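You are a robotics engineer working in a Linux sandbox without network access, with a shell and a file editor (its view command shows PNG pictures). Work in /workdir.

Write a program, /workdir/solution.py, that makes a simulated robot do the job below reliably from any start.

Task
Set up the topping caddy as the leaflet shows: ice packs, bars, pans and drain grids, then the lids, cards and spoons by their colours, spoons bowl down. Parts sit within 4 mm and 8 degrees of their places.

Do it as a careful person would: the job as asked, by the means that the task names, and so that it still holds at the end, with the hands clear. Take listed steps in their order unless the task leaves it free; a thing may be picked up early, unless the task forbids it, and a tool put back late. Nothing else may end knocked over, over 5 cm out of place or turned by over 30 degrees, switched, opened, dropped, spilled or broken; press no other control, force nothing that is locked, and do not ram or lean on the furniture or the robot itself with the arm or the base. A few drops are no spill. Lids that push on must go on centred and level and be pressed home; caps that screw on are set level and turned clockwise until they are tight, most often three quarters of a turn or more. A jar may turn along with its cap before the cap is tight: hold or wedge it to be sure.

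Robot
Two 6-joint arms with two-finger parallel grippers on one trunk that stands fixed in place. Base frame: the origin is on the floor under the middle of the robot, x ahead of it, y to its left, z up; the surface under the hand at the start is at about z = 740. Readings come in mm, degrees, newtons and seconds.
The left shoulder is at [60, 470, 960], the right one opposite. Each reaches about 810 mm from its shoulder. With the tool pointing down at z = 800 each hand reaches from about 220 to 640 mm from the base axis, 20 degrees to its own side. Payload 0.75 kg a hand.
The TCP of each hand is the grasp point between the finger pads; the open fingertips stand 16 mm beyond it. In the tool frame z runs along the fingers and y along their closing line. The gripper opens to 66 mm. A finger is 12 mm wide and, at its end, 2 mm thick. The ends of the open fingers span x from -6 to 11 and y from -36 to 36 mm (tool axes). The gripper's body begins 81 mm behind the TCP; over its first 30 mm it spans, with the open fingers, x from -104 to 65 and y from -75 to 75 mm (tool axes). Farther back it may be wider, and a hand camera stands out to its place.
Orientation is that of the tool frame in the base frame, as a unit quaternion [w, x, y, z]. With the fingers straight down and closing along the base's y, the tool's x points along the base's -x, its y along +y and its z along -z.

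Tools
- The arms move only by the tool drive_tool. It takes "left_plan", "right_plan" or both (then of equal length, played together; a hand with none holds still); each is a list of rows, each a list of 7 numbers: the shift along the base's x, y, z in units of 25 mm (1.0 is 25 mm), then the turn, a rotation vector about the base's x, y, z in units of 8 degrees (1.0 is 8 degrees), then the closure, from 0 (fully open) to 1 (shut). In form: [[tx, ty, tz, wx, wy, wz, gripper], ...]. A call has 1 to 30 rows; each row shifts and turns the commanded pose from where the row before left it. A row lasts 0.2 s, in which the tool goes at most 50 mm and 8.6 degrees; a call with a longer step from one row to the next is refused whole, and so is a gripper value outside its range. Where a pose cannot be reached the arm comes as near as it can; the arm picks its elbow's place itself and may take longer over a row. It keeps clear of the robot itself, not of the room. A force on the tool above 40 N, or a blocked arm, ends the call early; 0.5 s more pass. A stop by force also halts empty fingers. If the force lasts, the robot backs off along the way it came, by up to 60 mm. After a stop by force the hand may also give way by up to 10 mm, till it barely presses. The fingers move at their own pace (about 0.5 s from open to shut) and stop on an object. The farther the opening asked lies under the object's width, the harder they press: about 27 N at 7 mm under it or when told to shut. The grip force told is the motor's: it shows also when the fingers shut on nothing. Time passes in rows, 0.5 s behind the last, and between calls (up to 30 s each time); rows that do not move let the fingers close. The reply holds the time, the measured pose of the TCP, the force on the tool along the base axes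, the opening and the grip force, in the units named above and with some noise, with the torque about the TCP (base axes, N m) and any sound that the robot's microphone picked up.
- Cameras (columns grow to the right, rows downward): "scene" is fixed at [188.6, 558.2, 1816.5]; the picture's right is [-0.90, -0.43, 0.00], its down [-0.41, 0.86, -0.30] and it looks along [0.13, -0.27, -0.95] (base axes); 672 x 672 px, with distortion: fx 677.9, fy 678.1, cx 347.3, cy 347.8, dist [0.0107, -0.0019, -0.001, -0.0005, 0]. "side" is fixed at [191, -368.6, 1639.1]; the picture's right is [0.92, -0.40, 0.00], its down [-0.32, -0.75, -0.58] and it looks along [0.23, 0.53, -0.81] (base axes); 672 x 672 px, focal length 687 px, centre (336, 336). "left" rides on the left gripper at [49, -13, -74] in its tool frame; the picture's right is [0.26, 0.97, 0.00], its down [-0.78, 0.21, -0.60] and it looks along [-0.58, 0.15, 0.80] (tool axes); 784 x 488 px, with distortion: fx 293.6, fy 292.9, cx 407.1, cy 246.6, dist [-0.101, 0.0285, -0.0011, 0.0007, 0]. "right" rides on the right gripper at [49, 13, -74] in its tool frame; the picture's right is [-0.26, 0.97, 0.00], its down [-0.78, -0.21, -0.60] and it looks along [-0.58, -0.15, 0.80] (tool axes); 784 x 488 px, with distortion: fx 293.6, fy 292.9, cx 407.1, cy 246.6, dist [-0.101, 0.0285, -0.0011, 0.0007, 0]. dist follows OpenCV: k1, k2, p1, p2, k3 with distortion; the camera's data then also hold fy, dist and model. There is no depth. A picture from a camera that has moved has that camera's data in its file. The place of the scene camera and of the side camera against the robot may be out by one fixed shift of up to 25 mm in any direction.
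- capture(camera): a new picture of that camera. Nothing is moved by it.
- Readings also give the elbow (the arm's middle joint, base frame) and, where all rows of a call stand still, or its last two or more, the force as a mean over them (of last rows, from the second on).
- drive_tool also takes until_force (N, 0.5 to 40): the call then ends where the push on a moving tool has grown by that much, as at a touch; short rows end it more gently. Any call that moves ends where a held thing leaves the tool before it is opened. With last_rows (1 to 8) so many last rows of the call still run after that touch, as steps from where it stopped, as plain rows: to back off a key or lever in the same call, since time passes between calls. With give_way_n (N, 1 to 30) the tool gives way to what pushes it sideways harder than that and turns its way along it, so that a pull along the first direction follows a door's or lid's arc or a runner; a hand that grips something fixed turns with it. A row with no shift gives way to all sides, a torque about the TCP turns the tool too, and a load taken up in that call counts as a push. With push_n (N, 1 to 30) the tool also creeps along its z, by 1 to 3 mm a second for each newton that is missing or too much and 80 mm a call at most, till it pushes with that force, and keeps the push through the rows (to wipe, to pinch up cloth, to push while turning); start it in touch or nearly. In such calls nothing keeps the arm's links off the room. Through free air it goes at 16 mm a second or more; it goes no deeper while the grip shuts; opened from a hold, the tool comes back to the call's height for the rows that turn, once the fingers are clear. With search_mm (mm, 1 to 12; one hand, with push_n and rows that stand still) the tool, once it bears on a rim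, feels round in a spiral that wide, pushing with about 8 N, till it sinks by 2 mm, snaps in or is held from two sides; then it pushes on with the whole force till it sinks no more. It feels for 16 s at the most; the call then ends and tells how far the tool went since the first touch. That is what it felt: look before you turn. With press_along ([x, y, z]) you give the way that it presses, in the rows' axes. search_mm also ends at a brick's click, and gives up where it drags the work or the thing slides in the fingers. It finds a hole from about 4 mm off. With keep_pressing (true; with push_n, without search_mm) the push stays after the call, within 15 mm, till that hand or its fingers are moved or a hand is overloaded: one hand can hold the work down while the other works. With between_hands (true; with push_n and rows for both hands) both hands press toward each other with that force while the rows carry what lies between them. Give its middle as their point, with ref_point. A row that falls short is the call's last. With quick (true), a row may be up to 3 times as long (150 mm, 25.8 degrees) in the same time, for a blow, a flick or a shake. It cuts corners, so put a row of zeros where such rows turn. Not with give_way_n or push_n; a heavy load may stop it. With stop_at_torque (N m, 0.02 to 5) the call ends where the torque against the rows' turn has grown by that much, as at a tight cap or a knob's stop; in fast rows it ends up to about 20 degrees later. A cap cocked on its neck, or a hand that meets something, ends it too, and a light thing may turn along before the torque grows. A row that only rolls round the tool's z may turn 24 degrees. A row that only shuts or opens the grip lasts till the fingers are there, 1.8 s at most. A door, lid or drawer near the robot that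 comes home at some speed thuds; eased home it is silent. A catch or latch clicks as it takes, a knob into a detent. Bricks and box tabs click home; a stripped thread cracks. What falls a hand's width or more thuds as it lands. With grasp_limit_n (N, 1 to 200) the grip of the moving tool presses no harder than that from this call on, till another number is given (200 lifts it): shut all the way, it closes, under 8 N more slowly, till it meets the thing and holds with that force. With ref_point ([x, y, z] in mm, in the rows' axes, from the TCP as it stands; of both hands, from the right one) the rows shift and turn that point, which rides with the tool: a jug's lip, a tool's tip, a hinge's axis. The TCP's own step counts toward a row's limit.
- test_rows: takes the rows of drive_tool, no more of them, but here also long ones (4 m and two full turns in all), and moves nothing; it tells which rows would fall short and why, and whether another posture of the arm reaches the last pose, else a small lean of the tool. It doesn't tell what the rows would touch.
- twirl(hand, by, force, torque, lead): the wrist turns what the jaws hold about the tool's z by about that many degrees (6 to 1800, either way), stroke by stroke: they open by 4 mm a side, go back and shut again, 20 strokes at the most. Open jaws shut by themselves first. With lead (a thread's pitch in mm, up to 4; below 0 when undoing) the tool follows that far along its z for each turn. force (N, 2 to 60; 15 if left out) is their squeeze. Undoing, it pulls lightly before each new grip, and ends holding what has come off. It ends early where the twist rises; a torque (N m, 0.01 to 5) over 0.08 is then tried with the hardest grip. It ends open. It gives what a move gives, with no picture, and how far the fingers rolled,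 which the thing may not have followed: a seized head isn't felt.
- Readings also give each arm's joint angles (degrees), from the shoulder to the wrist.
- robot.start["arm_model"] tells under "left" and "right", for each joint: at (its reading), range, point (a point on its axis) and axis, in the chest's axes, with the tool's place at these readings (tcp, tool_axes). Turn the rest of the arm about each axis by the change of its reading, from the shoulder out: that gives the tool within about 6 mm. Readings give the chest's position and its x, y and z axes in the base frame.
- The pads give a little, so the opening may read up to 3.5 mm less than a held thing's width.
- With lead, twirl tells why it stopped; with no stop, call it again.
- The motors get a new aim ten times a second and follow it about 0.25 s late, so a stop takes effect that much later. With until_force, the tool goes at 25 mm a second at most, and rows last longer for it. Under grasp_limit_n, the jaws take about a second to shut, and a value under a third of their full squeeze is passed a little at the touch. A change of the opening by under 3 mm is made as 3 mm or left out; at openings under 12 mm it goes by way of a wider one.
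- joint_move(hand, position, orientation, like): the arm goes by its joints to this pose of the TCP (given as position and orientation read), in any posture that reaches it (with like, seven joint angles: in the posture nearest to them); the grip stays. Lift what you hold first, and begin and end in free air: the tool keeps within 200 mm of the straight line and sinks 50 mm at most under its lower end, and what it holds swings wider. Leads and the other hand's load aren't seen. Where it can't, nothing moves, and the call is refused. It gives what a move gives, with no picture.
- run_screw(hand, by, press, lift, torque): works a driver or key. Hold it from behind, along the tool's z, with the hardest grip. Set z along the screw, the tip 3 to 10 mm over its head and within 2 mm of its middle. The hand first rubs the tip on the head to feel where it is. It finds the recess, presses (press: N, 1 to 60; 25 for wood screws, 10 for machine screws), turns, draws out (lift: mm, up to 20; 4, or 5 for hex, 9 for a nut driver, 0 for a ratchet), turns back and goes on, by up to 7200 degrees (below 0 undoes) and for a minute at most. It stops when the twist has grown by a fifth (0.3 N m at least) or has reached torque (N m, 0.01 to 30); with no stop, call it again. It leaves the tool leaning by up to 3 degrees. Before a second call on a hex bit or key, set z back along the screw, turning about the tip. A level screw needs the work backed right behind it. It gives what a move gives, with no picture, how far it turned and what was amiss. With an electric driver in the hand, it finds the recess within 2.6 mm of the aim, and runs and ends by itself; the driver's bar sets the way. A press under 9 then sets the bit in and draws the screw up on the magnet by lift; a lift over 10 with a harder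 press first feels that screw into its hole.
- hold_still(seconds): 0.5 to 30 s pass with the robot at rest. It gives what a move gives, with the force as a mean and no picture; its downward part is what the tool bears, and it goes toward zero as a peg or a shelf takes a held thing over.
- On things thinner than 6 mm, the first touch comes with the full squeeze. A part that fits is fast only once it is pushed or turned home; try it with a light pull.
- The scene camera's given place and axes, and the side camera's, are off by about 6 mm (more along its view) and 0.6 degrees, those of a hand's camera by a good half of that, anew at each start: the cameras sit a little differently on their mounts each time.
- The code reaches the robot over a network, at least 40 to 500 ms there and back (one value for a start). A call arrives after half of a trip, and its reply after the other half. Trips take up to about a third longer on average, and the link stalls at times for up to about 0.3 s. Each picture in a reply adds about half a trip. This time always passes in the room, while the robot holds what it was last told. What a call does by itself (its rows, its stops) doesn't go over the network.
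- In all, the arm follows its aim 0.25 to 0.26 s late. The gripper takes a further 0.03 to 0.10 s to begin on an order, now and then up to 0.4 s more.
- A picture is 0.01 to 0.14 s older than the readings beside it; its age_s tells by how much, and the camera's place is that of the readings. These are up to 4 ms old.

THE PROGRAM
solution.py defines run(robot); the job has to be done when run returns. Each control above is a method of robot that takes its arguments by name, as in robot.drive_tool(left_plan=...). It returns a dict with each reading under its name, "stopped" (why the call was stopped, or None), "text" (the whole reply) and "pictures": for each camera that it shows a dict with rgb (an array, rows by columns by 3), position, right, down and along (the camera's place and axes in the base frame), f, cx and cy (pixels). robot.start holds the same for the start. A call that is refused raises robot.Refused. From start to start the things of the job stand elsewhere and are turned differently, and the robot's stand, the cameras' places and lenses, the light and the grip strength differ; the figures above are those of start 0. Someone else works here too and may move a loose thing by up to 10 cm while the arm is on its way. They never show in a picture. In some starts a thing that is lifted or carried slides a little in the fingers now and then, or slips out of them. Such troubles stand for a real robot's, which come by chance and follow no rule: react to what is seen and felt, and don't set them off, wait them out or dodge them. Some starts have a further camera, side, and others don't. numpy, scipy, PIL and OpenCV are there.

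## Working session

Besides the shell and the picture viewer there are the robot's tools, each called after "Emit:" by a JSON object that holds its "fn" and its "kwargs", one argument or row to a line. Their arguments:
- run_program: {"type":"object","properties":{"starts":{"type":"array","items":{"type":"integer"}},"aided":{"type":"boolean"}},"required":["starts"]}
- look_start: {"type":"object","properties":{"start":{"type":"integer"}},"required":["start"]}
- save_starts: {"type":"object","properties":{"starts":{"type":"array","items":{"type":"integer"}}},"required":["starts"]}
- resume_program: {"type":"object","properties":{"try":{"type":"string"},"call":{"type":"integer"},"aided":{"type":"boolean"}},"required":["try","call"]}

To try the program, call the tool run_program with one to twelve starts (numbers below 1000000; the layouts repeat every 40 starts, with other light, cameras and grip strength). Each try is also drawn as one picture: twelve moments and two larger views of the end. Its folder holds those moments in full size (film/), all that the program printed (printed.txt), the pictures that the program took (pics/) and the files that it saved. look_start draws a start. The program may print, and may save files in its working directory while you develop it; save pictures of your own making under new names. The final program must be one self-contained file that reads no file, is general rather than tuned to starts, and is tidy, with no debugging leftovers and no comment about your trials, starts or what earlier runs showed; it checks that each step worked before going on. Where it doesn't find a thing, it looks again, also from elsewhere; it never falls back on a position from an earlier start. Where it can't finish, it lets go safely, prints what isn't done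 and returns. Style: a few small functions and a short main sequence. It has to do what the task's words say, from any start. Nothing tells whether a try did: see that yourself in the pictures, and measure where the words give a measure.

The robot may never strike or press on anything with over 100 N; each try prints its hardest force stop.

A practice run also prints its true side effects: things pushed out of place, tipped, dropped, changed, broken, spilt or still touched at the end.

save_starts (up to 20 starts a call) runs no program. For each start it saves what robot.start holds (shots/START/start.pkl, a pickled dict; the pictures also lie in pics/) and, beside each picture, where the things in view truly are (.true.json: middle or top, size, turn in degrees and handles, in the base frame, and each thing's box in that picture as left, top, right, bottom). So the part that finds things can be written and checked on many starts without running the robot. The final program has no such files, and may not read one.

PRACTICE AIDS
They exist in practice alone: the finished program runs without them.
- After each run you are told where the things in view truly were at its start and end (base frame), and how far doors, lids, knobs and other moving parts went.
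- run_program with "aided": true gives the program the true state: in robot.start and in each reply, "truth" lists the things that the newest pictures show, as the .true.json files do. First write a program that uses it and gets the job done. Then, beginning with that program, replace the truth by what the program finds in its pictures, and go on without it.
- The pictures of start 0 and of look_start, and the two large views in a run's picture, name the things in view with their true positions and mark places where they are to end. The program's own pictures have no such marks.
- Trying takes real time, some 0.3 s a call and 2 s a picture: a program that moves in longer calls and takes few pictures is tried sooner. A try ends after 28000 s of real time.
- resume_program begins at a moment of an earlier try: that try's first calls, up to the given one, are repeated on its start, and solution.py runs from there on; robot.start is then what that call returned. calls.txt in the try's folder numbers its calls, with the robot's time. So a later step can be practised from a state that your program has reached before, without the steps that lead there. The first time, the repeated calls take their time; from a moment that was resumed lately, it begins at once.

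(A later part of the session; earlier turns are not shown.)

```bash
cd /workdir; cat src/h_hands* src/i_job*
```

```text
# ---------------------------------------------------------------- handling things

ASIDE = np.array([(0, 0), (0, 0), (0, 1.8), (0, -1.8), (1.3, 0), (-1.3, 0), (0, 3.2), (0, -3.2)])


def fit_load(arm, views, others):
    """How the load sits in the fingers: about as before, unless the views clearly say otherwise."""
    def fit_about(guess, spread):
        return fit(load, [view.seen_from(arm.mount) for view in views], guess, spread, others, PAD)

    load, others = arm.load, [replace(other, place=invert(arm.tool()) @ other.place) for other in others]
    near = fit_about(load.taken, (1.2, 0.4, 0.7, 0.8, 2.5, 0.8))
    fits = [fit_about(load.place, (4, 0.6, 4, 1.5, 12, 1.5))]
    if max(near.support, fits[0].support) < (0.8 if load.colour else SEEN):
        fits += [fit_about(PAD @ turned(y=turn) @ invert(PAD) @ load.place, (8, 1.5, 6, 3, 8, 3)) for turn in range(-60, 61, 15)]
    far = max(fits, key=lambda found: found.evidence)
    has_slid = far.support > SEEN and far.evidence > near.evidence + 6 + (0.02 if load.colour else 0.05) * near.count
    return far if has_slid else near, has_slid


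def sight_load(table, arm, view, step=None, others=()):
    """Corrects how the load sits in the fingers; tells whether it may be there.

    In doubt the hand takes a step, if it may, and so sees the load against another background.
    """
    found, has_slid = fit_load(arm, [view], others)
    if step is not None and found.count > 25 and (found.support < SURE or has_slid and not arm.load.colour):
        other = look_from(table, arm, arm.nearest_joints(pose(step) @ arm.tool()))
        found, has_slid = fit_load(arm, [other] if arm.load.colour else [view, other], others)
    is_seen = found.support > (0.6 if arm.load.colour else 0.5)
    if is_seen and found.count > 25:
        arm.load.place, arm.load.taken = found.place, found.place if has_slid else arm.load.taken
    return is_seen or found.count <= 25


def stand_off(table, tool):
    """A pose behind a grasp where the open hand is clear and can look."""
    relief, points = table.relief(), hand_points(FULL_GAP)
    for distance in (55, 75, 95, 120):
        if clearance(relief, backed(tool, distance), points) > 10:
            break
    return backed(tool, distance)


def close_on(table, thing, place, offer):
    """Brings the fingers round a thing, and shuts them."""
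    arm, tool, pads = offer.arm, place @ offer.tool, PAD[:3, 3]
    arm.settle(backed(tool, 12), pads, tool[:3, 2], first=offer.grasp.opening)
    short = arm.push_on(backed(tool, 12), 12 * tool[:3, 2], pads, 1.2)
    if short > 3.5 or np.linalg.norm(arm.miss(tool, pads)) > 6:
        arm.slide(backed(tool, 40))
        raise Trouble(f"the fingers met something at the {thing}")
    taken = invert(offer.grasp.held @ from_twist(offset(tool, arm.tool()) * (1, 0, 1, 0, 1, 0)))
    arm.grip(0)
    if arm.gap < SHUT or abs(arm.gap + 0.7 - offer.grasp.width) > 2.5 + offer.grasp.width / 30:
        release(table, arm, offer.grasp.width)
        raise Trouble(f"the fingers did not get a good hold of the {thing}")
    arm.load = Load(thing.shape, thing.colour, taken, thing=thing, taken=taken, width=offer.grasp.width)


def release(table, arm, width):
    """Opens the fingers and backs away."""
    tool = arm.tool()
    arm.grip(min(width + 11, FULL_GAP))
    arm.creep(backed(tool, 20), 8)
    arm.slide(stand_off(table, tool), then=FULL_GAP)


def let_go(table, arm):
    load, arm.load = arm.load, None
    load.thing.place = arm.tool() @ load.place
    release(table, arm, 30 if load.shape is SPOON else load.width)    # a spoon would follow a finger


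def take(table, thing, offer):
    """Looks at a thing from two sides and grips it, unless it lies otherwise than was planned for."""
    arm, before = offer.arm, thing.place
    behind = arm.nearest_joints(stand_off(table, thing.place @ offer.tool))
    aside = best_viewpoint(table, arm, thing, [arm.tool(behind) @ arm.mount])
    views = [look_from(table, arm, joints) for joints in (aside, behind)]
    measure(table, arm, thing, views)
    found = fit(thing, views[1:], thing.place, (0.6, 0.6, 0.3, 0.3, 0.3, 0.5), table.placed(thing), middle_of(thing))
    if found.support < 0.4:
        raise Trouble(f"the {thing} is not seen from close by")
    if abs(offset(before, found.place)).max() > 5:
        return
    if np.linalg.norm(offset(arm.tool(behind), arm.tool())) > 12:
        travel(table, arm, behind)
    close_on(table, thing, found.place, offer)
    thing.place = None


def lift(table, arm):
    thing, tool = arm.load.thing, arm.tool()
    arm.creep(raised(tool, 30), 12)
    if not sight_load(table, arm, arm.look(), 30 * UP):
        arm.creep(tool)
        let_go(table, arm)
        raise Trouble(f"the {thing} did not come along")


def tool_over(arm, goal, height):
    """The tool's pose with its load some way up from a goal."""
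    return pose(goal.way * height) @ goal.place @ invert(arm.load.place)


def height_over(arm, goal):
    """By how much the load's highest corner is still short of a goal."""
    points = corners(arm.load.shape.bounds)
    return ((carry(arm.tool() @ arm.load.place, points) - carry(goal.place, points)) @ goal.way).max()


def hover(table, arm, goal):
    """Carries the load to above its goal and looks at it."""
    before, above = arm.load.place, arm.nearest_joints(tool_over(arm, goal, goal.depth + HOVER))
    view, along = look_from(table, arm, above), table.caddy.place[:3, 0]
    aside = 75 * along * np.sign(along @ (arm.shoulder - arm.tool()[:3, 3]))    # off the lid of its own colour
    sight_load(table, arm, view, 30 * UP + aside * bool(arm.load.colour))
    if abs(offset(before, arm.load.place)).max() > 8:
        raise Trouble(f"the {arm.load} has slid in the fingers")
    if np.linalg.norm(offset(arm.tool(), arm.tool(above))[:3]) > 45:
        travel(table, arm, above)
    return view


def lower(table, arm, goal, wiggle=0.0):
    """Lowers the load to its goal, wiggling it past the rim; tells whether it got there."""
    foot, home = carry(arm.load.place, arm.load.shape.bounds.mean(0)), tool_over(arm, goal, 0)
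    heights = [goal.depth + 2, goal.depth - 3.5, *np.arange(goal.depth - 9, 4, -12), -goal.press]
    arm.settle(pose(goal.way * heights[0]) @ home, foot, -goal.way)
    for before, height in itertools.pairwise(heights):
        slack = 4.5 - min(height, 0)
        if arm.push_on(pose(goal.way * before) @ home, goal.way * (height - before), foot, slack, wiggle * (before > goal.depth)) > slack:
            return False
    if arm.load.colour:    # a grey load does not stand out enough in there
        sight_load(table, arm, arm.look(), others=table.placed())
    return height_over(arm, goal) < max(goal.depth / 3, 3.5)


def put_down(table, offer):
    hover(table, offer.arm, offer.goal)
    lower(table, offer.arm, offer.goal)
    let_go(table, offer.arm)


def seat(table, slot, offer):
    """Puts the load into its slot; where it has caught before, a little to one side."""
    arm = offer.arm
    if not sight_caddy(table, arm, hover(table, arm, offer.goal)):
        make_sure_of_caddy(table, arm)
        hover(table, arm, offer.goal)
    goal = min(slot.goals(table), key=lambda goal: np.linalg.norm(offset(goal.place, offer.goal.place)))
    aside = table.caddy.place[:3, :2] @ ASIDE[arm.load.catches]
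    wiggle = 2.5 if slot.shape in (BAR, LID, CARD) or slot.thing.setbacks else 0
    if not lower(table, arm, replace(goal, place=pose(aside) @ goal.place), wiggle):
        arm.load.catches += 1
        arm.creep(raised(arm.tool(), goal.depth + 20), 10)
        raise Trouble(f"the {slot.thing} did not go in")
    let_go(table, arm)
    slot.thing.place, slot.checked = slot.place(table) if slot.shape is SPOON else goal.place, False


def straighten(table, slot, offer):
    """Sets a spoon upright without taking it out of its sheath."""
    sight_caddy(table, offer.arm, offer.arm.look())
    lower(table, offer.arm, replace(slot.goals(table)[0], depth=10))
    let_go(table, offer.arm)
    slot.thing.place, slot.checked = slot.place(table), False


def hand_over(table, offer):
    """Passes the load to the other hand in the air."""
    giver, taking, load = offer.arm, offer.taker, offer.arm.load
    taker, tool = taking.arm, offer.goal.place @ invert(load.place)
    waiting = pose(apart(taker, giver)) @ backed(offer.goal.place @ taking.tool, 70)
    travel(table, taker, taker.nearest_joints(waiting), first=FULL_GAP)
    travel(table, giver, giver.nearest_joints(pose(apart(giver, taker)) @ tool))
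    giver.slide(tool)
    sight_load(table, giver, giver.look())
    place = giver.tool() @ load.place
    taker.slide(backed(place @ taking.tool, 45))
    found = fit(load, [taker.look()], place, (2, 2, 2, 1.5, 1.5, 1.5), frame=place @ taking.tool @ PAD)
    close_on(table, load.thing, found.place if found.support > 0.4 else place, taking)
    giver.load = None
    giver.grip(min(load.width + 18, FULL_GAP))
    giver.slide(backed(tool, 70))
    sight_load(table, taker, taker.look(), apart(taker, giver) / 3)


def set_down(table, arm):
    """Leaves the load on a free spot, however it is turned."""
    places, tool = resting_places(table, arm.load.thing), arm.tool()
    points = carry(tool @ arm.load.place, corners(arm.load.shape.bounds))
    tools = np.array([pose(place[:3, 3] - (*points.mean(0)[:2], points[:, 2].min())) @ tool for place in places])
    costs = tool_costs(table.relief(), arm, tools, FULL_GAP, 20) + np.linalg.norm((tools - tool)[:, :3, 3], axis=1) / 100
    if np.isinf(costs.min()):
        raise Trouble(f"there is nowhere to leave the {arm.load}")
    put_down(table, Offer(0, arm, goal=Goal(tools[costs.argmin()] @ arm.load.place)))


def nudge(table, arms, thing):
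    """Draws a thing that the fingers cannot get round into the open, with their tips on it."""
    relief, middle = table.relief(12, thing), middle_of(thing)[:3, 3]
    points, front = carry(thing.place, outline_points(corners(thing.shape.bounds), 10)), table.extent()[0, 0]
    step = min((25 * rotation((0, 0, yaw))[0] for yaw in range(0, 360, 30)),
               key=lambda step: (heights_at(relief, points + step) + np.maximum(front - (points + step)[:, 0], 0)).mean())
    arm, above = nearest_arm(arms, middle), middle + np.arange(60, -30, -1)[:, None] * UP
    spot = above[np.argmax(hidden(carry(invert(thing.place), above), carry(invert(thing.place), above[0]), thing.shape.blocks, 0))]
    tools = pose(spot) @ turned(z=arm.bearing(spot)) @ ATTITUDES @ pose((-PAD[0, 3], 0, -TIP))
    costs = sum(tool_costs(table.relief(0, thing), arm, ends, 0, 20) for ends in (raised(tools, 4), pose(step + 4 * UP) @ tools)) + 16 * (1 + tools[:, 2, 2])
    if np.isinf(costs.min()):
        raise Trouble(f"no hand gets at the {thing}")
    tool = tools[costs.argmin()]
    clear_way(table, arms, arm)
    travel(table, arm, arm.nearest_joints(raised(tool, 30)), then=1)
    arm.settle(raised(tool, 6), PAD[:3, 3], -UP)
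    arm.go_on(raised(tool, 6), -9 * UP, PAD[:3, 3])
    arm.go_on(raised(tool, -3), step, PAD[:3, 3], 0)
    arm.slide(raised(arm.tool(), 50), then=FULL_GAP)
    thing.place = pose(step) @ thing.place
    measure(table, arm, thing, [arm.look()])


def draw_caddy_near(table, arms, slot):
    """Slides the caddy a little way toward the arm that has to reach a slot on its far side."""
    caddy, far, table.drawn = table.caddy, slot.place(table)[:3, 3], True
    arm, relief = nearest_arm(arms, far), table.relief(4, caddy, *table.contents())
    rim = carry(caddy.place, ring(122, 101, 0)[:, :3] + CADDY.bounds.mean(0))
    steps = [length * rotation((0, 0, yaw))[0] for length in (0, 25, 42) for yaw in range(0, 360, 10)]
    step = min((step for step in steps if heights_at(relief, rim + step).max() < TABLE + 1 or not step.any()),
               key=lambda step: np.linalg.norm(far + step - arm.shoulder))
    offer = cheapest(ways_to_take(table, [arm], caddy))
    if np.isinf(offer.cost) or not step.any():
        raise Trouble("the caddy cannot be drawn nearer")
    clear_way(table, arms, arm)
    if not sight_caddy(table, arm, look_from(table, arm, arm.nearest_joints(stand_off(table, caddy.place @ offer.tool)))):
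        return make_sure_of_caddy(table, arm)
    close_on(table, caddy, caddy.place, offer)
    arm.load = None
    arm.go_on(arm.tool(), step, PAD[:3, 3])
    table.move_caddy(pose(step) @ caddy.place)
    release(table, arm, offer.grasp.width)
    table.move_caddy(seek_caddy(table, arm))


# ---------------------------------------------------------------- the job

def is_filled(table, slot):
    """Whether a slot's thing sits in it, with a margin that shrinks after setbacks.

    A pan must sit truer, as its lid will follow it.
    """
    if slot.thing is None or slot.thing.place is None:
        return False
    error, points, slack = slot.error(table), corners(slot.shape.bounds), min(0.3 * slot.thing.setbacks, 2)
    aside = np.linalg.norm((middle_of(slot.thing)[:3, 3] - carry(slot.place(table), points.mean(0)))[:2])
    high = carry(slot.thing.place, points)[:, 2].max() - carry(slot.place(table), points)[:, 2].max()
    if slot.shape is SPOON:
        return abs(error[0]) < 3.1 + slack and high < 5 and (abs(error[3:]) < (3.5 + 3 * slack, 45, 4.5 + slack)).all()
    return aside < min((1.9 if slot.shape is PAN else 3.1) + slack, 3.9) and abs(high) < 4 and np.linalg.norm(error[3:]) < 7.5


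def choose_thing(table, slot, slots):
    """The like part, not yet used, that lies nearest to the caddy."""
    used = [other.thing for other in slots]
    spare = [thing for thing in table.of_kind(slot.shape, slot.colour) if thing not in used]
    return min(spare, key=lambda thing: np.inf if thing.place is None else
               np.linalg.norm(thing.place[:3, 3] - table.caddy.place[:3, 3]))


def make_way(table, arms, slot, holder):
    """Does something about a thing that no plan brings to its slot."""
    if holder:
        set_down(table, holder)
    elif not table.drawn and ways_to_take(table, arms, slot.thing):
        draw_caddy_near(table, arms, slot)
    else:
        nudge(table, arms, slot.thing)


def advance(table, arms, slot):
    """Takes the next step toward filling a slot."""
    thing, holder = slot.thing, next((arm for arm in arms if arm.load), None)
    if holder:
        offer = plan(table, arms, slot, [Offer(0, holder, Grasp(invert(holder.load.place), holder.load.width))])
    elif thing.place is not None:
        offer = plan(table, arms, slot, ways_to_take(table, arms, thing))
    else:
        return seek(table, arms, thing)
    is_stretch = slot.shape is CARD and offer.step == "seat" and offer.cost > 6 and not holder and not table.drawn
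    if np.isinf(offer.cost) or is_stretch or holder and holder.load.catches == len(ASIDE):
        return make_way(table, arms, slot, holder)
    clear_way(table, arms, offer.arm)
    if not holder:
        is_sheathed = slot.shape is SPOON and offer.step == "seat" and abs(slot.error(table)).max() < 25
        take(table, thing, offer)
        if offer.arm.load:
            straighten(table, slot, offer) if is_sheathed else lift(table, offer.arm)
    elif offer.step == "seat":
        seat(table, slot, offer)
    elif offer.step == "hand over":
        hand_over(table, offer)
    else:
        put_down(table, offer)


def check(table, arms, slot):
    """Measures how a slot's thing sits, with the hand that is nearest to it."""
    arm = min(arms, key=lambda arm: np.linalg.norm((arm.tool() - slot.place(table))[:3, 3]))
    clear_way(table, arms, arm)
    views, slot.checked = inspect(table, arm, slot.thing), True
    if slot.shape is GRID:    # it may have shifted its pan
        found = refit(table, slot.pan.thing, views)
        slot.pan.thing.place = found.place if found.support > SEEN else slot.pan.thing.place
    if not is_filled(table, slot):
        raise Trouble(f"the {slot.thing} does not sit right")


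def fill(table, arms, slot):
    """Works at a slot until its thing has been seen to sit in it."""
    for _ in range(30):
        is_in = is_filled(table, slot)
        slot.done = is_in and slot.checked
        if slot.done:
            return
        try:
            (check if is_in else advance)(table, arms, slot)
        except Trouble as trouble:
            print(trouble)
            slot.thing.setbacks += 1
    raise DeadEnd(f"the {slot.thing} does not get into its place")


def review(table, arms, slots):
    """Looks once more at what is in the open and may have been knocked; tells whether all was well."""
    in_open = [slot for slot in slots if slot.shape in (LID, CARD, SPOON)]
    setbacks = [slot.thing.setbacks for slot in in_open]
    for slot in in_open:
        slot.checked = False
        fill(table, arms, slot)
    return setbacks == [slot.thing.setbacks for slot in in_open]


def set_up(table, arms, slots):
    for arm in arms:
        park(table, arm)
        find_mount(arm)
    survey(table, arms)
    for slot in slots:
        slot.thing = choose_thing(table, slot, slots)
        fill(table, arms, slot)
    for _ in range(3):
        if review(table, arms, slots):
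            break


def finish(table, arms, slots):
    """Leaves the hands empty and clear, and says what is not done."""
    for arm, step in itertools.product(arms, (set_down, park)):
        try:
            if arm.load or step is park:
                step(table, arm)
        except Trouble as trouble:
            print(trouble)
    undone = [Thing(slot.shape, slot.colour) for slot in slots if not slot.done]
    print("not in place: " + ", ".join(map(str, undone)) if undone else "the caddy is set up")


def run(robot):
    table, arms, slots = Table(), [Arm(robot, "left"), Arm(robot, "right")], all_slots()
    try:
        set_up(table, arms, slots)
    except (Trouble, DeadEnd) as trouble:
        print(trouble)
    finish(table, arms, slots)
```

```bash
cd /workdir; cat src/d_arm*; cat dev/st.py
```

```text
# ---------------------------------------------------------------- the arms

UPPER_ARM, FOREARM, HAND, SHOULDER_BEND = 305.94, 300.0, 200.0, 11.31
LOWEST, HIGHEST = np.array([-100, -60, 22, -150, 14, -172]), np.array([100, 69, 150, 150, 122, 172])
FULL_GAP, SHUT = 66.0, 0.8
DOWN = turned(y=180)


class Trouble(Exception):
    """A step did not go as it should."""


class DeadEnd(Exception):
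    """The job cannot be finished."""


def reading_pose(reply, side):
    w, *axis = reply[side + "_orientation"]
    angle = np.degrees(2 * np.arctan2(np.linalg.norm(axis), w))
    return pose(reply[side + "_position"], angle * unit(np.array(axis)))


def strain(joints):
    """How awkward postures are: endless beyond the joints' limits."""
    spare = np.minimum(joints - LOWEST, HIGHEST - joints)
    cost = 3 * np.exp(-spare / (5, 2, 5, 20, 8, 6)).sum(-1) + (joints[..., 5] / 200) ** 2
    return np.where((spare > 0).all(-1), cost, np.inf)


def backed(tool, distance):
    return tool @ pose((0, 0, -distance))


def step_between(start, end):
    """The shift and the turn from one pose to another, in base axes."""
    return np.r_[end[:3, 3] - start[:3, 3], to_twist(end @ invert(start))[3:]]


def stepped(start, step):
    return pose(start[:3, 3] + step[:3], rotation(step[3:]) @ start[:3, :3])


def limited(step, shift, turn):
    return step / max(1, np.linalg.norm(step[:3]) / shift, np.linalg.norm(step[3:]) / turn)


@dataclass(eq=False)
class Load(Thing):
    """A thing in the fingers, placed in tool axes."""
    thing: Thing = None
    taken: np.ndarray = None    # how it was taken, or where it has slid to
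    width: float = 0.0
    catches: int = 0            # how often it has caught on the way into its slot


class Arm:
    """One arm with its gripper and camera. Joints are as read; poses are the true ones."""

    def __init__(self, robot, side):
        self.robot, self.side = robot, side
        model, chest = robot.start["arm_model"][side], np.round(robot.start["chest position"])
        self.shoulder = chest + model["point"][1]
        self.error = np.zeros(6)        # true joint angles less the readings
        self.flange = pose()            # where the fingers truly sit on the wrist
        self.lens = robot.start["pictures"][side]
        self.nominal_mount = invert(pose(chest + model["tcp"], squared_up(model["tool_axes"]))) @ camera_pose(self.lens)
        self.mount = self.nominal_mount
        self.push = np.zeros(6)         # which way each joint was last driven
        self.opening = FULL_GAP
        self.load = None
        self.read(robot.start)
        self.aim = self.command(self.joints)    # where the robot's command is believed to stand

    def read(self, reply):
        self.joints = self.inverse(reading_pose(reply, self.side))
        self.gap, self.force = reply[self.side + "_finger_gap"], np.array(reply[self.side + "_contact_force"])

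    def forward(self, joints):
        heading = rotation((0, 0, joints[0]))
        upper = heading @ rotation((0, joints[1] + SHOULDER_BEND, 0))
        fore = heading @ rotation((0, joints[1] + joints[2], 0))
        tool = fore @ rotation((0, 0, joints[3])) @ rotation((0, joints[4], 0)) @ rotation((0, 0, joints[5]))
        return pose(self.shoulder + UPPER_ARM * upper[:, 2] + FOREARM * fore[:, 2] + HAND * tool[:, 2], tool)

    def inverse(self, places):
        x, y, z = np.moveaxis(places[..., :3, 3] - HAND * places[..., :3, 2] - self.shoulder, -1, 0)
        span = np.sqrt(x * x + y * y + z * z)
        heading, slope = np.arctan2(y, x), np.arctan2(np.hypot(x, y), z)
        upper, fore = (np.arccos(np.clip((a * a + span * span - b * b) / (2 * a * span), -1, 1))
                       for a, b in ((UPPER_ARM, FOREARM), (FOREARM, UPPER_ARM)))
        side = np.stack([-np.sin(heading), np.cos(heading), 0 * heading], -1)
        along = np.sin(slope + fore)[..., None] * np.cross(side, UP) + np.cos(slope + fore)[..., None] * UP
        rest = np.stack([np.cross(side, along), side, along], -2) @ places[..., :3, :3]
        angles = [heading, slope - upper, upper + fore, np.arctan2(rest[..., 1, 2], rest[..., 0, 2]),
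                  np.arccos(np.clip(rest[..., 2, 2], -1, 1)), np.arctan2(rest[..., 2, 1], -rest[..., 2, 0])]
        return np.degrees(np.stack(angles, -1)) + (0, -SHOULDER_BEND, SHOULDER_BEND, 0, 0, 0)

    def tool(self, joints=None):
        return self.forward((self.joints if joints is None else joints) + self.error) @ self.flange

    def joints_for(self, tools):
        return self.inverse(tools @ invert(self.flange)) - self.error

    def nearest_joints(self, tool):
        """Joints for a pose; one that is too far away is drawn in toward the shoulder."""
        inward = unit((self.shoulder - tool[:3, 3]) * (1, 1, 0))
        joints = self.joints_for(np.array([pose(inward * step) @ tool for step in np.arange(0, 120, 0.5)]))
        within = (joints[:, 2] > LOWEST[2] - 1) & (joints[:, 1] < HIGHEST[1] + 0.5)
        return np.clip(joints[np.argmax(within)], LOWEST - 1, HIGHEST + 1)

    def bearing(self, point):
        return np.degrees(np.arctan2(point[1] - self.shoulder[1], point[0] - self.shoulder[0]))

    def over(self, heading, radius, height, lean=0.0):
        """A pose that points down, placed by its bearing and distance from the shoulder."""
        return pose((*self.shoulder[:2], TABLE + height), (0, 0, heading)) @ pose((radius, 0, 0), (0, 180 - lean, 0))

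    def view(self, data):
        fingers = [carry(invert(self.mount), finger)
                   for piece in FINGER_PIECES for finger in both_fingers(piece, self.gap)]
        return View(data, self.tool() @ self.mount, fingers, self.joints)

    def sees(self, tool, points):
        """Which of some points are in the camera's picture beyond the fingertips, with the tool at a pose."""
        x, y, z = carry(invert(tool @ self.mount), points).T
        return (abs(x) < 1.2 * z) & (y > -0.8 * z) & (y < 0.1 * z)

    def look(self):
        data = self.robot.capture(camera=self.side)["pictures"][self.side]
        self.joints = self.inverse(camera_pose(data) @ invert(self.nominal_mount))
        return self.view(data)

    def command(self, joints):
        """The pose to ask for, so that weight and friction leave the joints at some angles."""
        upper, fore = np.sin(np.radians([joints[1] + SHOULDER_BEND, joints[1] + joints[2]]))
        weight = np.array([0, -0.9 * upper - 0.5 * fore, -0.55 * fore, 0, 0, 0])
        friction = np.array([0.12, 0.5 + 0.47 * upper, 0.37, 0.12, 0.12, 0.12])
        return self.forward(joints + weight + self.push * friction)

    def learn(self):
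        """Corrects where the command is believed to stand, by where the arm has come to rest."""
        step = step_between(self.aim, self.command(self.joints))
        step[3:] *= np.linalg.norm(step[3:]) > 0.7
        self.aim = stepped(self.aim, limited(step / 2, 5, 1))

    def row_to(self, aim, opening):
        step = limited(step_between(self.aim, aim), 49, 8.4)
        self.aim, self.opening = stepped(self.aim, step), opening
        return [*map(float, step / (25, 25, 25, 8, 8, 8)), float(1 - opening / FULL_GAP)]

    def drive(self, aims, openings):
        """Sends the command through some poses, one row each."""
        steps = list(zip(aims, openings))
        for first in range(0, len(steps), 30):
            rows = [self.row_to(*step) for step in steps[first:first + 30]]
            reply = self.robot.drive_tool(**{self.side + "_plan": rows})
            self.read(reply)
            asked = self.aim
            if reply["stopped"] or "out of reach" in reply["text"]:
                self.push *= not reply["stopped"]
                self.aim = self.command(self.joints)
            if self.load and (self.gap < SHUT or "left the tool" in reply["text"]):
                raise Trouble(f"the {self.lose()} slipped out of the {self.side} hand")
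            if reply["stopped"] or np.linalg.norm((self.aim - asked)[:3, 3]) > 12:
                raise Trouble(f"the {self.side} arm did not get through: {reply['stopped'] or 'out of reach'}")

    def lose(self):
        """Gives up the load for lost below the hand."""
        thing, middle = self.load.thing, carry(self.tool() @ self.load.place, self.load.shape.bounds.mean(0))
        thing.near, self.load = np.r_[middle[:2], TRAY_FLOOR], None
        return thing

    def grip(self, opening):
        self.drive([self.aim] * 3, [opening] * 3)

    def paced(self, path, speed):
        """Joint angles along a path, some mm apart and closer at both ends."""
        path = np.vstack([self.joints, path])
        tools = [self.forward(joints) for joints in path]
        steps = np.array([offset(a, b) for a, b in zip(tools, tools[1:])]).reshape(-1, 2, 3)
        run = np.r_[0, np.cumsum((np.linalg.norm(steps, axis=2) / (speed, 7.5)).max(1) + 1e-6)]
        pace = np.r_[0.3, 0.7, np.ones(int(run[-1])), 0.7, 0.3]
        return np.stack([np.interp(np.cumsum(pace) / pace.sum() * run[-1], run, column) for column in path.T], 1)

    def play(self, rows, first=None, then=None):
        """Moves through joint angles, one row each, with the fingers set first or afterwards."""
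        aims, last = [self.aim] * (2 if first else 0), self.joints
        for joints in rows:
            moved = abs(joints - last) > 0.1
            self.push, last = np.where(moved, np.sign(joints - last), self.push), np.where(moved, joints, last)
            aims.append(self.command(joints))
        self.drive(aims + aims[-1:] * 3, [first or self.opening] * (len(aims) + 1) + [then or first or self.opening] * 2)

    def follow(self, path, speed=35, **fingers):
        """Moves along joint angles through free air. Held up near their end, it backs off."""
        rows = self.paced(path, speed)
        self.play(rows, **fingers)
        if np.linalg.norm(offset(self.tool(), self.tool(path[-1]))[:3]) > 18:
            self.play(rows[:-6:-1])
            self.aim = self.command(self.joints)
            raise Trouble(f"the {self.side} arm is held up")
        self.learn()

    def line_to(self, tool, start=None):
        """Joints along the straight way to a pose."""
        start = self.tool() if start is None else start
        way = offset(start, tool)
        shares = np.linspace(0, 1, 2 + int(np.linalg.norm(way[:3]) / 8))[1:]
        return np.array([self.nearest_joints(start @ from_twist(share * way)) for share in shares])

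    def slide(self, tool, speed=18, **fingers):
        self.follow(self.line_to(tool), speed, **fingers)

    def creep(self, tool, speed=7):
        """Moves slowly and straight, where the hand may touch something."""
        self.play(self.paced(self.line_to(tool), speed))

    def miss(self, tool, point):
        """The way from a point that rides on the tool to where a pose puts it."""
        return carry(tool, point) - carry(self.tool(), point)

    def go_on(self, tool, step, point, gain=0.4, wiggle=0.0):
        """Steps on from about a pose, making up for part of the miss at a point.

        The wrist may wiggle the fingers in circles of some mm on the way: it has the least friction.
        """
        before, onward = self.command(self.joints), self.nearest_joints(pose(step) @ tool) - self.joints
        self.push = np.where(abs(onward) > 0.35, np.sign(onward), self.push)
        wrist = backed(stepped(self.aim, step_between(before, self.command(self.joints))), HAND)
        step, aims = step + gain * self.miss(tool, point), []
        for share in np.linspace(0, 1, 29 if wiggle else 2 + int(np.linalg.norm(step) / 5))[1:]:
            sway = np.degrees(wiggle / HAND) * np.sin(np.pi * share ** 1.4) ** 0.6 * np.exp(22j * share)
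            sunk = pose(step * share ** (0.55 if wiggle else 1))
            aims.append(backed(sunk @ wrist @ turned(sway.real, sway.imag), -HAND))
        self.drive(aims + aims[-1:] * 2, [self.opening] * (len(aims) + 2))

    def push_on(self, tool, step, point, slack, wiggle=0.0):
        """Steps on, and again while only friction holds it back; gives how far short it stays."""
        self.go_on(tool, step, point, wiggle=wiggle)
        tool, way = pose(step) @ tool, unit(step)
        for firm in (6, 5):
            if self.miss(tool, point) @ way > slack and self.force @ -way < firm:
                self.go_on(tool, 0.01 * way, point, 0.7)
        return self.miss(tool, point) @ way

    def settle(self, tool, point, way, **fingers):
        """Runs up to a pose. Each joint comes in as it will go on, so its friction stays the same."""
        goal = self.nearest_joints(tool)
        onward = goal - self.nearest_joints(pose(-12 * way) @ tool)
        onward = np.copysign(np.maximum(abs(onward), (0.5, 0.9, 0.9, 0, 0, 0)), onward)
        run_up = (backed(self.tool(goal - onward), HAND) - backed(self.tool(goal), HAND))[:3, 3]
        far, near, nearer = (pose(share * run_up) @ tool for share in (1.4, 0.7, 0.3))
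        rows = self.paced(self.line_to(far), 18)
        self.play(np.vstack([rows, np.linspace(rows[-1], self.nearest_joints(near), 4)]), **fingers)
        self.go_on(near, -0.4 * run_up, point, 0.85)
        self.go_on(nearer, -0.3 * run_up, point, 0.5)


# ---------------------------------------------------------------- calibration

LIKELY_ERRORS = np.array([1.5, 0.6, 0.6, 4, 2, 4, 0.8, 0.8, 0.8, 0.3, 0.3, 0.3])


def find_mount(arm):
    """Finds where the hand's camera sits from how it sees the fingers."""
    view = View(arm.look().data, arm.nominal_mount)
    found = fit(Thing(fingers_shape(arm.gap)), [view], pose(), (3, 3, 3, 0.4, 0.4, 0.4), frame=view.place)
    if found.support > 0.55:
        arm.mount = invert(found.place) @ arm.nominal_mount
    return found.support > 0.55


class Sighting:
    """Where a camera saw a thing that stands level at a known height."""

    def __init__(self, arm, view, thing, height, found):
        self.arm, self.joints, self.thing, self.height = arm, view.joints, thing, height
        self.in_tool = arm.mount @ invert(view.place) @ found.place
        spread = 3 * np.linalg.inv(found.certainty + 1e-3 * np.eye(6)) + np.diag([0.2, 0.2, 0.3, 0.05, 0.05, 0.04]) ** 2
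        self.weight = np.linalg.cholesky(np.linalg.inv(spread)).T

    def misfit(self):
        return self.weight @ offset(self.arm.tool(self.joints) @ self.in_tool, self.thing.place)


def solve_errors(arms, sightings):
    """Sets the arms' joint errors and the things' places so that the sightings agree; tells whether they do."""
    heights = {sighting.thing: sighting.height for sighting in sightings}

    def misfit(values):
        for arm, own in zip(arms, values[:24].reshape(2, 12) * LIKELY_ERRORS):
            arm.error, arm.flange = own[:6], from_twist(own[6:])
        for (thing, height), (x, y, yaw) in zip(heights.items(), values[24:].reshape(-1, 3)):
            thing.place = pose((x, y, height), (0, 0, yaw))
        return np.concatenate([values[:24], *(sighting.misfit() for sighting in sightings)])

    values = np.concatenate([*(np.r_[arm.error, to_twist(arm.flange)] / LIKELY_ERRORS for arm in arms),
                             *([*thing.place[:2, 3], yaw_of(thing.place)] for thing in heights)])
    for caution in (0, 0.2, 0.4, 0.4):
        now = misfit(values)
        gains = np.stack([misfit(values + 0.01 * step) - now for step in np.eye(len(values))], 1) / 0.01
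        trust = 1 / np.sqrt(1 + (caution * now) ** 2)
        values -= np.linalg.lstsq(gains * trust[:, None], now * trust, rcond=None)[0]
    return abs(misfit(values)).max() < 7
"""state of a logged run at a fit number"""
from ov import *
import re
class FakeRobot:
    def __init__(s): s.start=start(0)
def state(run,n,mounts=True):
    d,F,TR=load_run(run); L=open(d+'/log.txt').read()
    m=re.search(r'-> (\[\(array.*)',L)[1]; cal=eval(m.replace('array','np.array'))
    r=FakeRobot(); arms=[Arm(r,'left'),Arm(r,'right')]
    for a,(e,f) in zip(arms,cal):
        a.error,a.flange=e,from_twist(f)
        a.mount=[v[0]['mount'] for g in F[:n] for v in g['views'] if v[0]['side']==a.side][-1]
    t=Table(); t.things=[Thing(SH[a],b,c) for a,b,c in F[n]['others']]
    t.caddy=([x for x in t.things if x.shape is CADDY]+[None])[0]
    return t,arms,F
```

```bash
cd /workdir; cat src/g_find*
```

```text
# ---------------------------------------------------------------- finding things

BETWEEN_TRAYS = ((330, 680), (-100, 400))
CADDY_VIEWS = {    # distance, lean, roll and spin
    "left": [(300, 15, 0, 0), (220, 0, 15, -60), (200, -10, -15, -130), (210, 30, -15, 60), (220, 30, 15, 130)],
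    "right": [(330, 20, 0, 0), (300, 35, 15, 50), (300, 20, -15, -50), (300, 45, 0, -120)]}
TRAYS_FROM_CADDY = {"left": (0, 305, 0), "right": (0, -310, 0)}    # roughly
LANDMARKS = {"left": {LID: 3, PAN: 3}, "right": {ICE: 2, GRID: 3}}
SMALL_PARTS = {"left": {CARD: 3}, "right": {SPOON: 3, BAR: 2}}
SEEN, SURE = 0.57, 0.7    # shares of a thing's edges that the pictures show
GROUNDS = {BAR: (TRAY_FLOOR + 6, TABLE), SPOON: (TRAY_FLOOR + 4,)}


def around(point, reach):
    return np.array(point[:2])[:, None] + (-reach, reach)


def best_fit(fits):
    return max(fits, key=lambda found: found.support, default=Fit(None))


def carried(arm):
    return [Thing(arm.load.shape, place=arm.tool() @ arm.load.place)] if arm.load else []


def spot_caddy(table, arm, view, reach=70):
    """Finds the caddy in a view that may be some degrees off."""
    def hiding(place):
        return carried(arm) + [replace(thing, place=place @ invert(caddy.place) @ thing.place) for thing in table.contents()]

    caddy = table.caddy
    area = BETWEEN_TRAYS if caddy.place is None else around(caddy.place[:3, 3], reach)
    guesses = [guess @ turned(z=turn) for _, guess in search(caddy, [view], area, TABLE, 3) for turn in (0, 180)]
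    return best_fit(fit(caddy, [view], guess, (6, 6, 12, 4, 4, 4), hiding(guess)) for guess in guesses)


def circle_caddy(table, arms, arm, sightings):
    """Adds an arm's sightings of the caddy in several postures; tells whether there are enough."""
    ways, count = CADDY_VIEWS[arm.side], 0
    for way in ways * 2:
        middle = np.mean(BETWEEN_TRAYS, 1) if table.caddy.place is None else table.caddy.place[:2, 3]
        view = look_toward(table, arm, np.r_[middle, TABLE + 35], *way)
        found = spot_caddy(table, arm, view)
        if found.support > 0.72:
            sightings.append(Sighting(arm, view, table.caddy, TABLE, found))
            table.caddy.place, count = found.place, count + 1
            solve_errors(arms, sightings)
        if count == len(ways):
            break
    park(table, arm)
    return count >= len(ways) - 1


def calibrate(table, arms):
    """Learns the caddy's place and the arms' joint errors; anew if the caddy is moved meanwhile."""
    for _ in range(3):
        sightings, table.caddy.place = [], None
        for arm in arms:
            arm.error, arm.flange = np.zeros(6), pose()
        if all([circle_caddy(table, arms, arm, sightings) for arm in arms]) and solve_errors(arms, sightings):
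            break
    if any(sum(sighting.arm is arm for sighting in sightings) < 2 for arm in arms):
        raise Trouble("the caddy is not to be found")
    return sightings


def best_views(views, thing, count=3):
    """The views that show the most of a thing, and from nearest by."""
    points = carry(thing.place, corners(thing.shape.bounds))

    def worth(view):
        return (view.shows(view.pixels(points)).mean() + 0.1) / np.linalg.norm(view.place[:3, 3] - points.mean(0))
    return sorted(views, key=worth)[-count:]


def is_free(table, thing):
    """Whether no other part is known to be where a thing is thought to be."""
    def heights(thing):
        return np.sort(carry(thing.place, corners(thing.shape.bounds))[:, 2])[[0, -1]]

    def shares_room(other):
        top = TABLE + 9 if other.shape is CADDY else heights(other)[1]
        return min(high, top) > max(low, heights(other)[0]) + 2 and overlap(thing, other) > 0.3

    low, high = heights(thing)
    return not any(shares_room(other) for other in table.placed() if other.shape in (*GRASPS, CADDY))


def find(table, things, views, area):
    """Searches an area for like things, and places as many of them as it is sure of."""
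    shape, colour, found = things[0].shape, things[0].colour, []
    spread = (3, 4, 6, 8, 4, 3) if shape is BAR else (3, 3, 3, 3, 3, 3)
    for ground in GROUNDS.get(shape, [TRAY_FLOOR]):
        guesses = [Thing(shape, colour, guess) for _, guess in search(things[0], views, area, ground, 30)]
        guesses = [thing for thing in guesses if is_free(table, thing)][:len(things) + (6 if shape is BAR else 3)]
        found += [fit(thing, best_views(views, thing), thing.place, spread, table.placed()) for thing in guesses]
    waiting = list(things)
    for result in sorted(found, key=lambda result: -result.evidence):
        if waiting and result.support > 0.55 and is_free(table, Thing(shape, colour, result.place)):
            waiting.pop().place = result.place


def find_stock(table, stock, views, area):
    """Adds the parts of some kinds to the table, found or not."""
    added = []
    for shape, count in stock.items():
        colours = {ICE: ["blue"], LID: LANES, CARD: LANES, SPOON: LANES}.get(shape, [None])
        for colour in colours:
            things = [Thing(shape, colour, near=np.r_[area.mean(1), TRAY_FLOOR]) for _ in range(count // len(colours))]
            table.things += things
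            find(table, things, views, area)
            added += things
    return [thing for thing in added if thing.place is not None]


def find_tray(table, views, area):
    tray = Thing(TRAY)
    for _, guess in search(tray, views, area, TABLE, 1):
        tray.place = levelled(fit(tray, views, guess, (3, 3, 1, 0.3, 0.3, 2), table.placed()).place, TABLE)
        table.things.append(tray)


def add_fittings(table):
    """Adds the holders that the cards stand in and the rails that the spoons lie on."""
    trays = table.of_kind(TRAY)
    for thing in table.placed():
        if thing.shape is CARD:
            table.things.append(Thing(HOLDER, place=levelled(thing.place, TRAY_FLOOR)))
    spoons = [thing.place[:3, 3] for thing in table.placed() if thing.shape is SPOON]
    if spoons and trays:
        places = [tray.place @ turned(z=turn) for tray in trays for turn in (0, 180)]
        place = min(places, key=lambda place: np.linalg.norm(carry(place, (75, 87, 0)) - np.median(spoons, 0)))
        table.things.append(Thing(RAILS, place=place))


def look_over(table, arm, middle, size=1.0):
    """Takes pictures of a part of the table, at most as large as a tray."""
    spots = ((-115, -1), (0, -1), (100, -1), (100, 1), (0, 1), (-115, 1))
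    return [look_toward(table, arm, middle + size * np.array([x, 60 * side, 0]), 225, 5, -12 * side, (20 if x else -20) * side)
            for x, side in spots]


def look_over_tray(table, arm):
    """Takes pictures of an arm's tray, again if it is not where it was expected; gives them and its area."""
    middle = table.caddy.place[:3, 3] + TRAYS_FROM_CADDY[arm.side]
    views = look_over(table, arm, middle)
    for _, place in search(Thing(TRAY), views, around(middle, 150), TABLE, 1):
        if np.linalg.norm(place[:3, 3] - middle) > 65:
            views = look_over(table, arm, place[:3, 3])
        middle = place[:3, 3]
    park(table, arm)
    return views, around(middle, 190)


def take_stock(table, arms, arm, sightings):
    """Finds an arm's tray and parts. The large parts also tell more about the joint errors."""
    views, area = look_over_tray(table, arm)
    for thing in find_stock(table, LANDMARKS[arm.side], views, area):
        for view in best_views(views, thing):
            found = fit(thing, [view], thing.place, (3, 3, 3, 1, 1, 1), table.placed(thing))
            if found.support > 0.65:
                sightings.append(Sighting(arm, view, thing, TRAY_FLOOR, found))
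    solve_errors(arms, sightings)
    views = [view.seen_from(arm.tool(view.joints) @ arm.mount) for view in views]
    find_tray(table, views, around(area.mean(1), 40))
    find_stock(table, SMALL_PARTS[arm.side], views, area)


def survey(table, arms):
    """Finds the caddy, the trays and all the parts."""
    sightings = calibrate(table, arms)
    for arm in arms:
        take_stock(table, arms, arm, sightings)
    add_fittings(table)


# ---------------------------------------------------------------- looking closely

def middle_of(thing):
    return thing.place @ pose(thing.shape.bounds.mean(0))


def doubt(table, thing, views):
    """How unsure of a thing's pose some views would leave us."""
    gains = np.vstack([edge_gains(view, *visible_edges(thing.shape, thing.place, view, table.placed(thing)),
                                  middle_of(thing), thing) for view in views])
    variances = np.diag(np.linalg.inv(gains.T @ gains / 10 + np.diag([0.05] * 6 + [BLOOM ** -2])))
    return variances[:3].sum() + 0.3 * variances[3:6].sum()


def best_viewpoint(table, arm, thing, other_eyes):
    """The posture whose view of a thing adds most to the views from other camera poses."""
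    blank, like = arm.view(arm.lens), other_eyes[-1] @ invert(arm.mount) if other_eyes else arm.tool()

    def price(joints, cost):
        views = [blank.seen_from(eye) for eye in (*other_eyes, arm.tool(joints) @ arm.mount)]
        repeats = sum(np.linalg.norm((eye - views[-1].place)[:3, 3]) < 40 for eye in other_eyes)
        return np.log(doubt(table, thing, views)) + 0.15 * cost + repeats

    options = list(zip(*viewpoints(table, arm, middle_of(thing)[:3, 3], 170, like)))[:40]
    return min(options, key=lambda option: price(*option))[0]


def look_again(table, arm, thing, views):
    return look_from(table, arm, best_viewpoint(table, arm, thing, [view.place for view in views]))


def refit(table, thing, views):
    """Fits a thing about its place, and moves it by much only if the views clearly say so."""
    near, *others = (fit(thing, views, thing.place, spread, table.placed(thing), middle_of(thing)) for spread in
                     ((2, 2, 1.2, 1.5, 1.5, 2.5), (6, 6, 7, 11, 11, 8), (2, 14, 2, 2, 2, 2.5)))
    far = best_fit(others)
    return far if far.support > near.support + 0.08 and (far.support > 0.65 or near.support < SEEN) else near


def measure(table, arm, thing, views):
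    """Places a thing by some views, with more views while in doubt. What is not seen is lost."""
    found = refit(table, thing, views)
    for _ in range(2):
        if found.support < SURE:
            views = [*views, look_again(table, arm, thing, views)]
            found = refit(table, thing, views)
    thing.near, thing.place = middle_of(thing)[:3, 3], found.place if found.support > SEEN else None
    if thing.place is None:
        raise Trouble(f"the {thing} is not where it was")


def sight_caddy(table, arm, view):
    """Corrects the caddy's place to where a view has it. Tells whether it may be there."""
    others = table.placed(table.caddy) + carried(arm)
    found = fit(table.caddy, [view], levelled(table.caddy.place, TABLE), (2.5, 2.5, 1, 0.3, 0.3, 1), others)
    if found.support > 0.5 and found.count > 40:
        table.move_caddy(found.place)
    return found.support > 0.5 or found.count <= 40


def seek_caddy(table, arm):
    """Looks for the caddy from farther away."""
    for way in CADDY_VIEWS[arm.side]:
        view = look_toward(table, arm, carry(table.caddy.place, (0, 0, 35)), 320, *way[1:])
        found = spot_caddy(table, arm, view, 130)
        if found.support > 0.55:
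            return levelled(found.place, TABLE)
    raise Trouble("the caddy is not to be found")


def make_sure_of_caddy(table, arm):
    place = seek_caddy(table, arm)
    if abs(offset(place, table.caddy.place)).max() > 5:
        table.move_caddy(place)
        raise Trouble("the caddy has been moved")


def inspect(table, arm, thing):
    """Measures how a thing sits in the caddy: from where the camera is, and from another side."""
    views = []
    for _ in range(2):
        view, before = look_again(table, arm, thing, views) if views else arm.look(), table.caddy.place
        if not sight_caddy(table, arm, view) and views:
            make_sure_of_caddy(table, arm)
        views = [old.seen_from(table.caddy.place @ invert(before) @ old.place) for old in views] + [view]
    measure(table, arm, thing, views)
    return views


def nearest_arm(arms, point):
    return min(arms, key=lambda arm: np.linalg.norm(arm.shoulder - point))


def clear_way(table, arms, working):
    for arm in arms:
        if arm is not working:
            park(table, arm)


# ---------------------------------------------------------------- seeking what has fallen or been moved

WORD = level_grid(((-20, 21), (25, 33)), 0, 1)[..., (0, 2, 1)]    # where a card is lettered


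def unexplained(table, view, lost):
    """The same picture, less the edges of other things that could be taken for a lost one."""
    for thing in table.placed(lost):
        if lost.colour in (None, thing.colour) and thing.shape is not HOLDER:
            view = view.without(*visible_edges(thing.shape, thing.place, view, table.placed(thing, lost))[1:])
    return view


def gap_below(table, thing, place):
    """How far a thing would be from resting on another; less than zero where it reaches into one."""
    points = carry(place, np.vstack([outline_points(corners(block), 8) for block in thing.shape.blocks]))
    gaps = [points[:, 2].min() - TABLE]
    for other in table.placed(thing):
        local = carry(invert(other.place), points)
        gaps += [np.maximum(low - local, local - high).max(1).min() for low, high in other.shape.blocks]
    return min(gaps)


def likeliest(table, thing, views, places, spread):
    """Fits a lost thing about some places. The best fits come first, and each only once."""
    def merit(found):
        unrest = max(abs(gap_below(table, thing, found.place) - 1) - 4, 0)
        return np.sqrt(found.count) * (found.support - 0.45 - 0.02 * unrest + 0.02 * found.place[2, 2])

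    middle, fits = pose(thing.shape.bounds.mean(0)), []
    for found in sorted((fit(thing, views, place, spread, table.placed(thing), place @ middle) for place in places), key=merit)[::-1]:
        points = carry(found.place, corners(thing.shape.bounds))
        if all(cdist(points, carry(better.place, corners(thing.shape.bounds))).min(1).max() > 3
               or better.place[2, 2] * found.place[2, 2] < 0 and len(thing.shape.rolls) == 1 for better in fits):
            fits.append(found)
    return fits


def right_way_up(shape, place, views):
    """Of the poses with the same outline, the upright one, or the one that fits a card's word."""
    def merit(place):
        if shape is CARD and abs(place[2, 2]) < 0.8:
            return sum(sample(view.rgb, view.pixels(carry(place, WORD))).std((0, 1)).sum() for view in views)
        return place[2, 2]

    middle = pose(shape.bounds.mean(0))
    return max((place @ middle @ turned(y=roll) @ invert(middle) for roll in shape.rolls), key=merit)


def seek_about(table, arm, thing, spot, size):
    """Searches about a spot for a thing that may lie anyhow, and checks from close by what it finds."""
    bounds = table.extent() + ((-20, 10), (-150, 150))
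    spot = np.clip(spot[:2], *bounds.T)
    area = np.clip(around(spot, 100 + 80 * size), bounds[:, :1], bounds[:, 1:])
    highest = min(heights_at(table.relief(), level_grid(area, 0, 4)).max(), TABLE + 90)
    views = [unexplained(table, view, thing) for view in look_over(table, arm, np.r_[spot, highest - 15], size)]
    fits = likeliest(table, thing, views, search_anyhow(thing, views, area, highest), (4, 4, 4, 7, 7, 5))[:12]
    for _ in range(2):
        fits = likeliest(table, thing, views, [found.place for found in fits], (3, 8, 3, 4, 6, 3))
        if fits[0].support < 0.5 or fits[0].count < 60:
            break
        thing.place, close = fits[0].place, []
        for _ in range(2):
            close.append(unexplained(table, look_again(table, arm, thing, close), thing))
        found = likeliest(table, thing, close, [found.place for found in fits], (3, 5, 3, 4, 6, 3))[0]
        thing.place = None
        if found.support > SEEN and found.count > 60 and abs(gap_below(table, thing, found.place)) < 9:
            return right_way_up(thing.shape, found.place, close)
        views = views + close


def seek(table, arms, thing):
    """Looks for a lost thing: about where it was, and then over both trays and the caddy."""
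    spots = sorted((other.place[:3, 3] for other in (*table.of_kind(TRAY), table.caddy)),
                   key=lambda spot: np.linalg.norm(spot - thing.near))
    for arm in arms:
        if arm.tool()[2, 3] < TABLE + 190:
            arm.slide(raised(arm.tool(), TABLE + 200 - arm.tool()[2, 3]))
    for spot, size in [(thing.near, 0.4), (thing.near, 1), *((spot, 1) for spot in spots)]:
        arm = nearest_arm(arms, spot)
        clear_way(table, arms, arm)
        thing.place = seek_about(table, arm, thing, spot, size)
        if thing.place is not None:
            return
    raise DeadEnd(f"the {thing} is not to be found")
```

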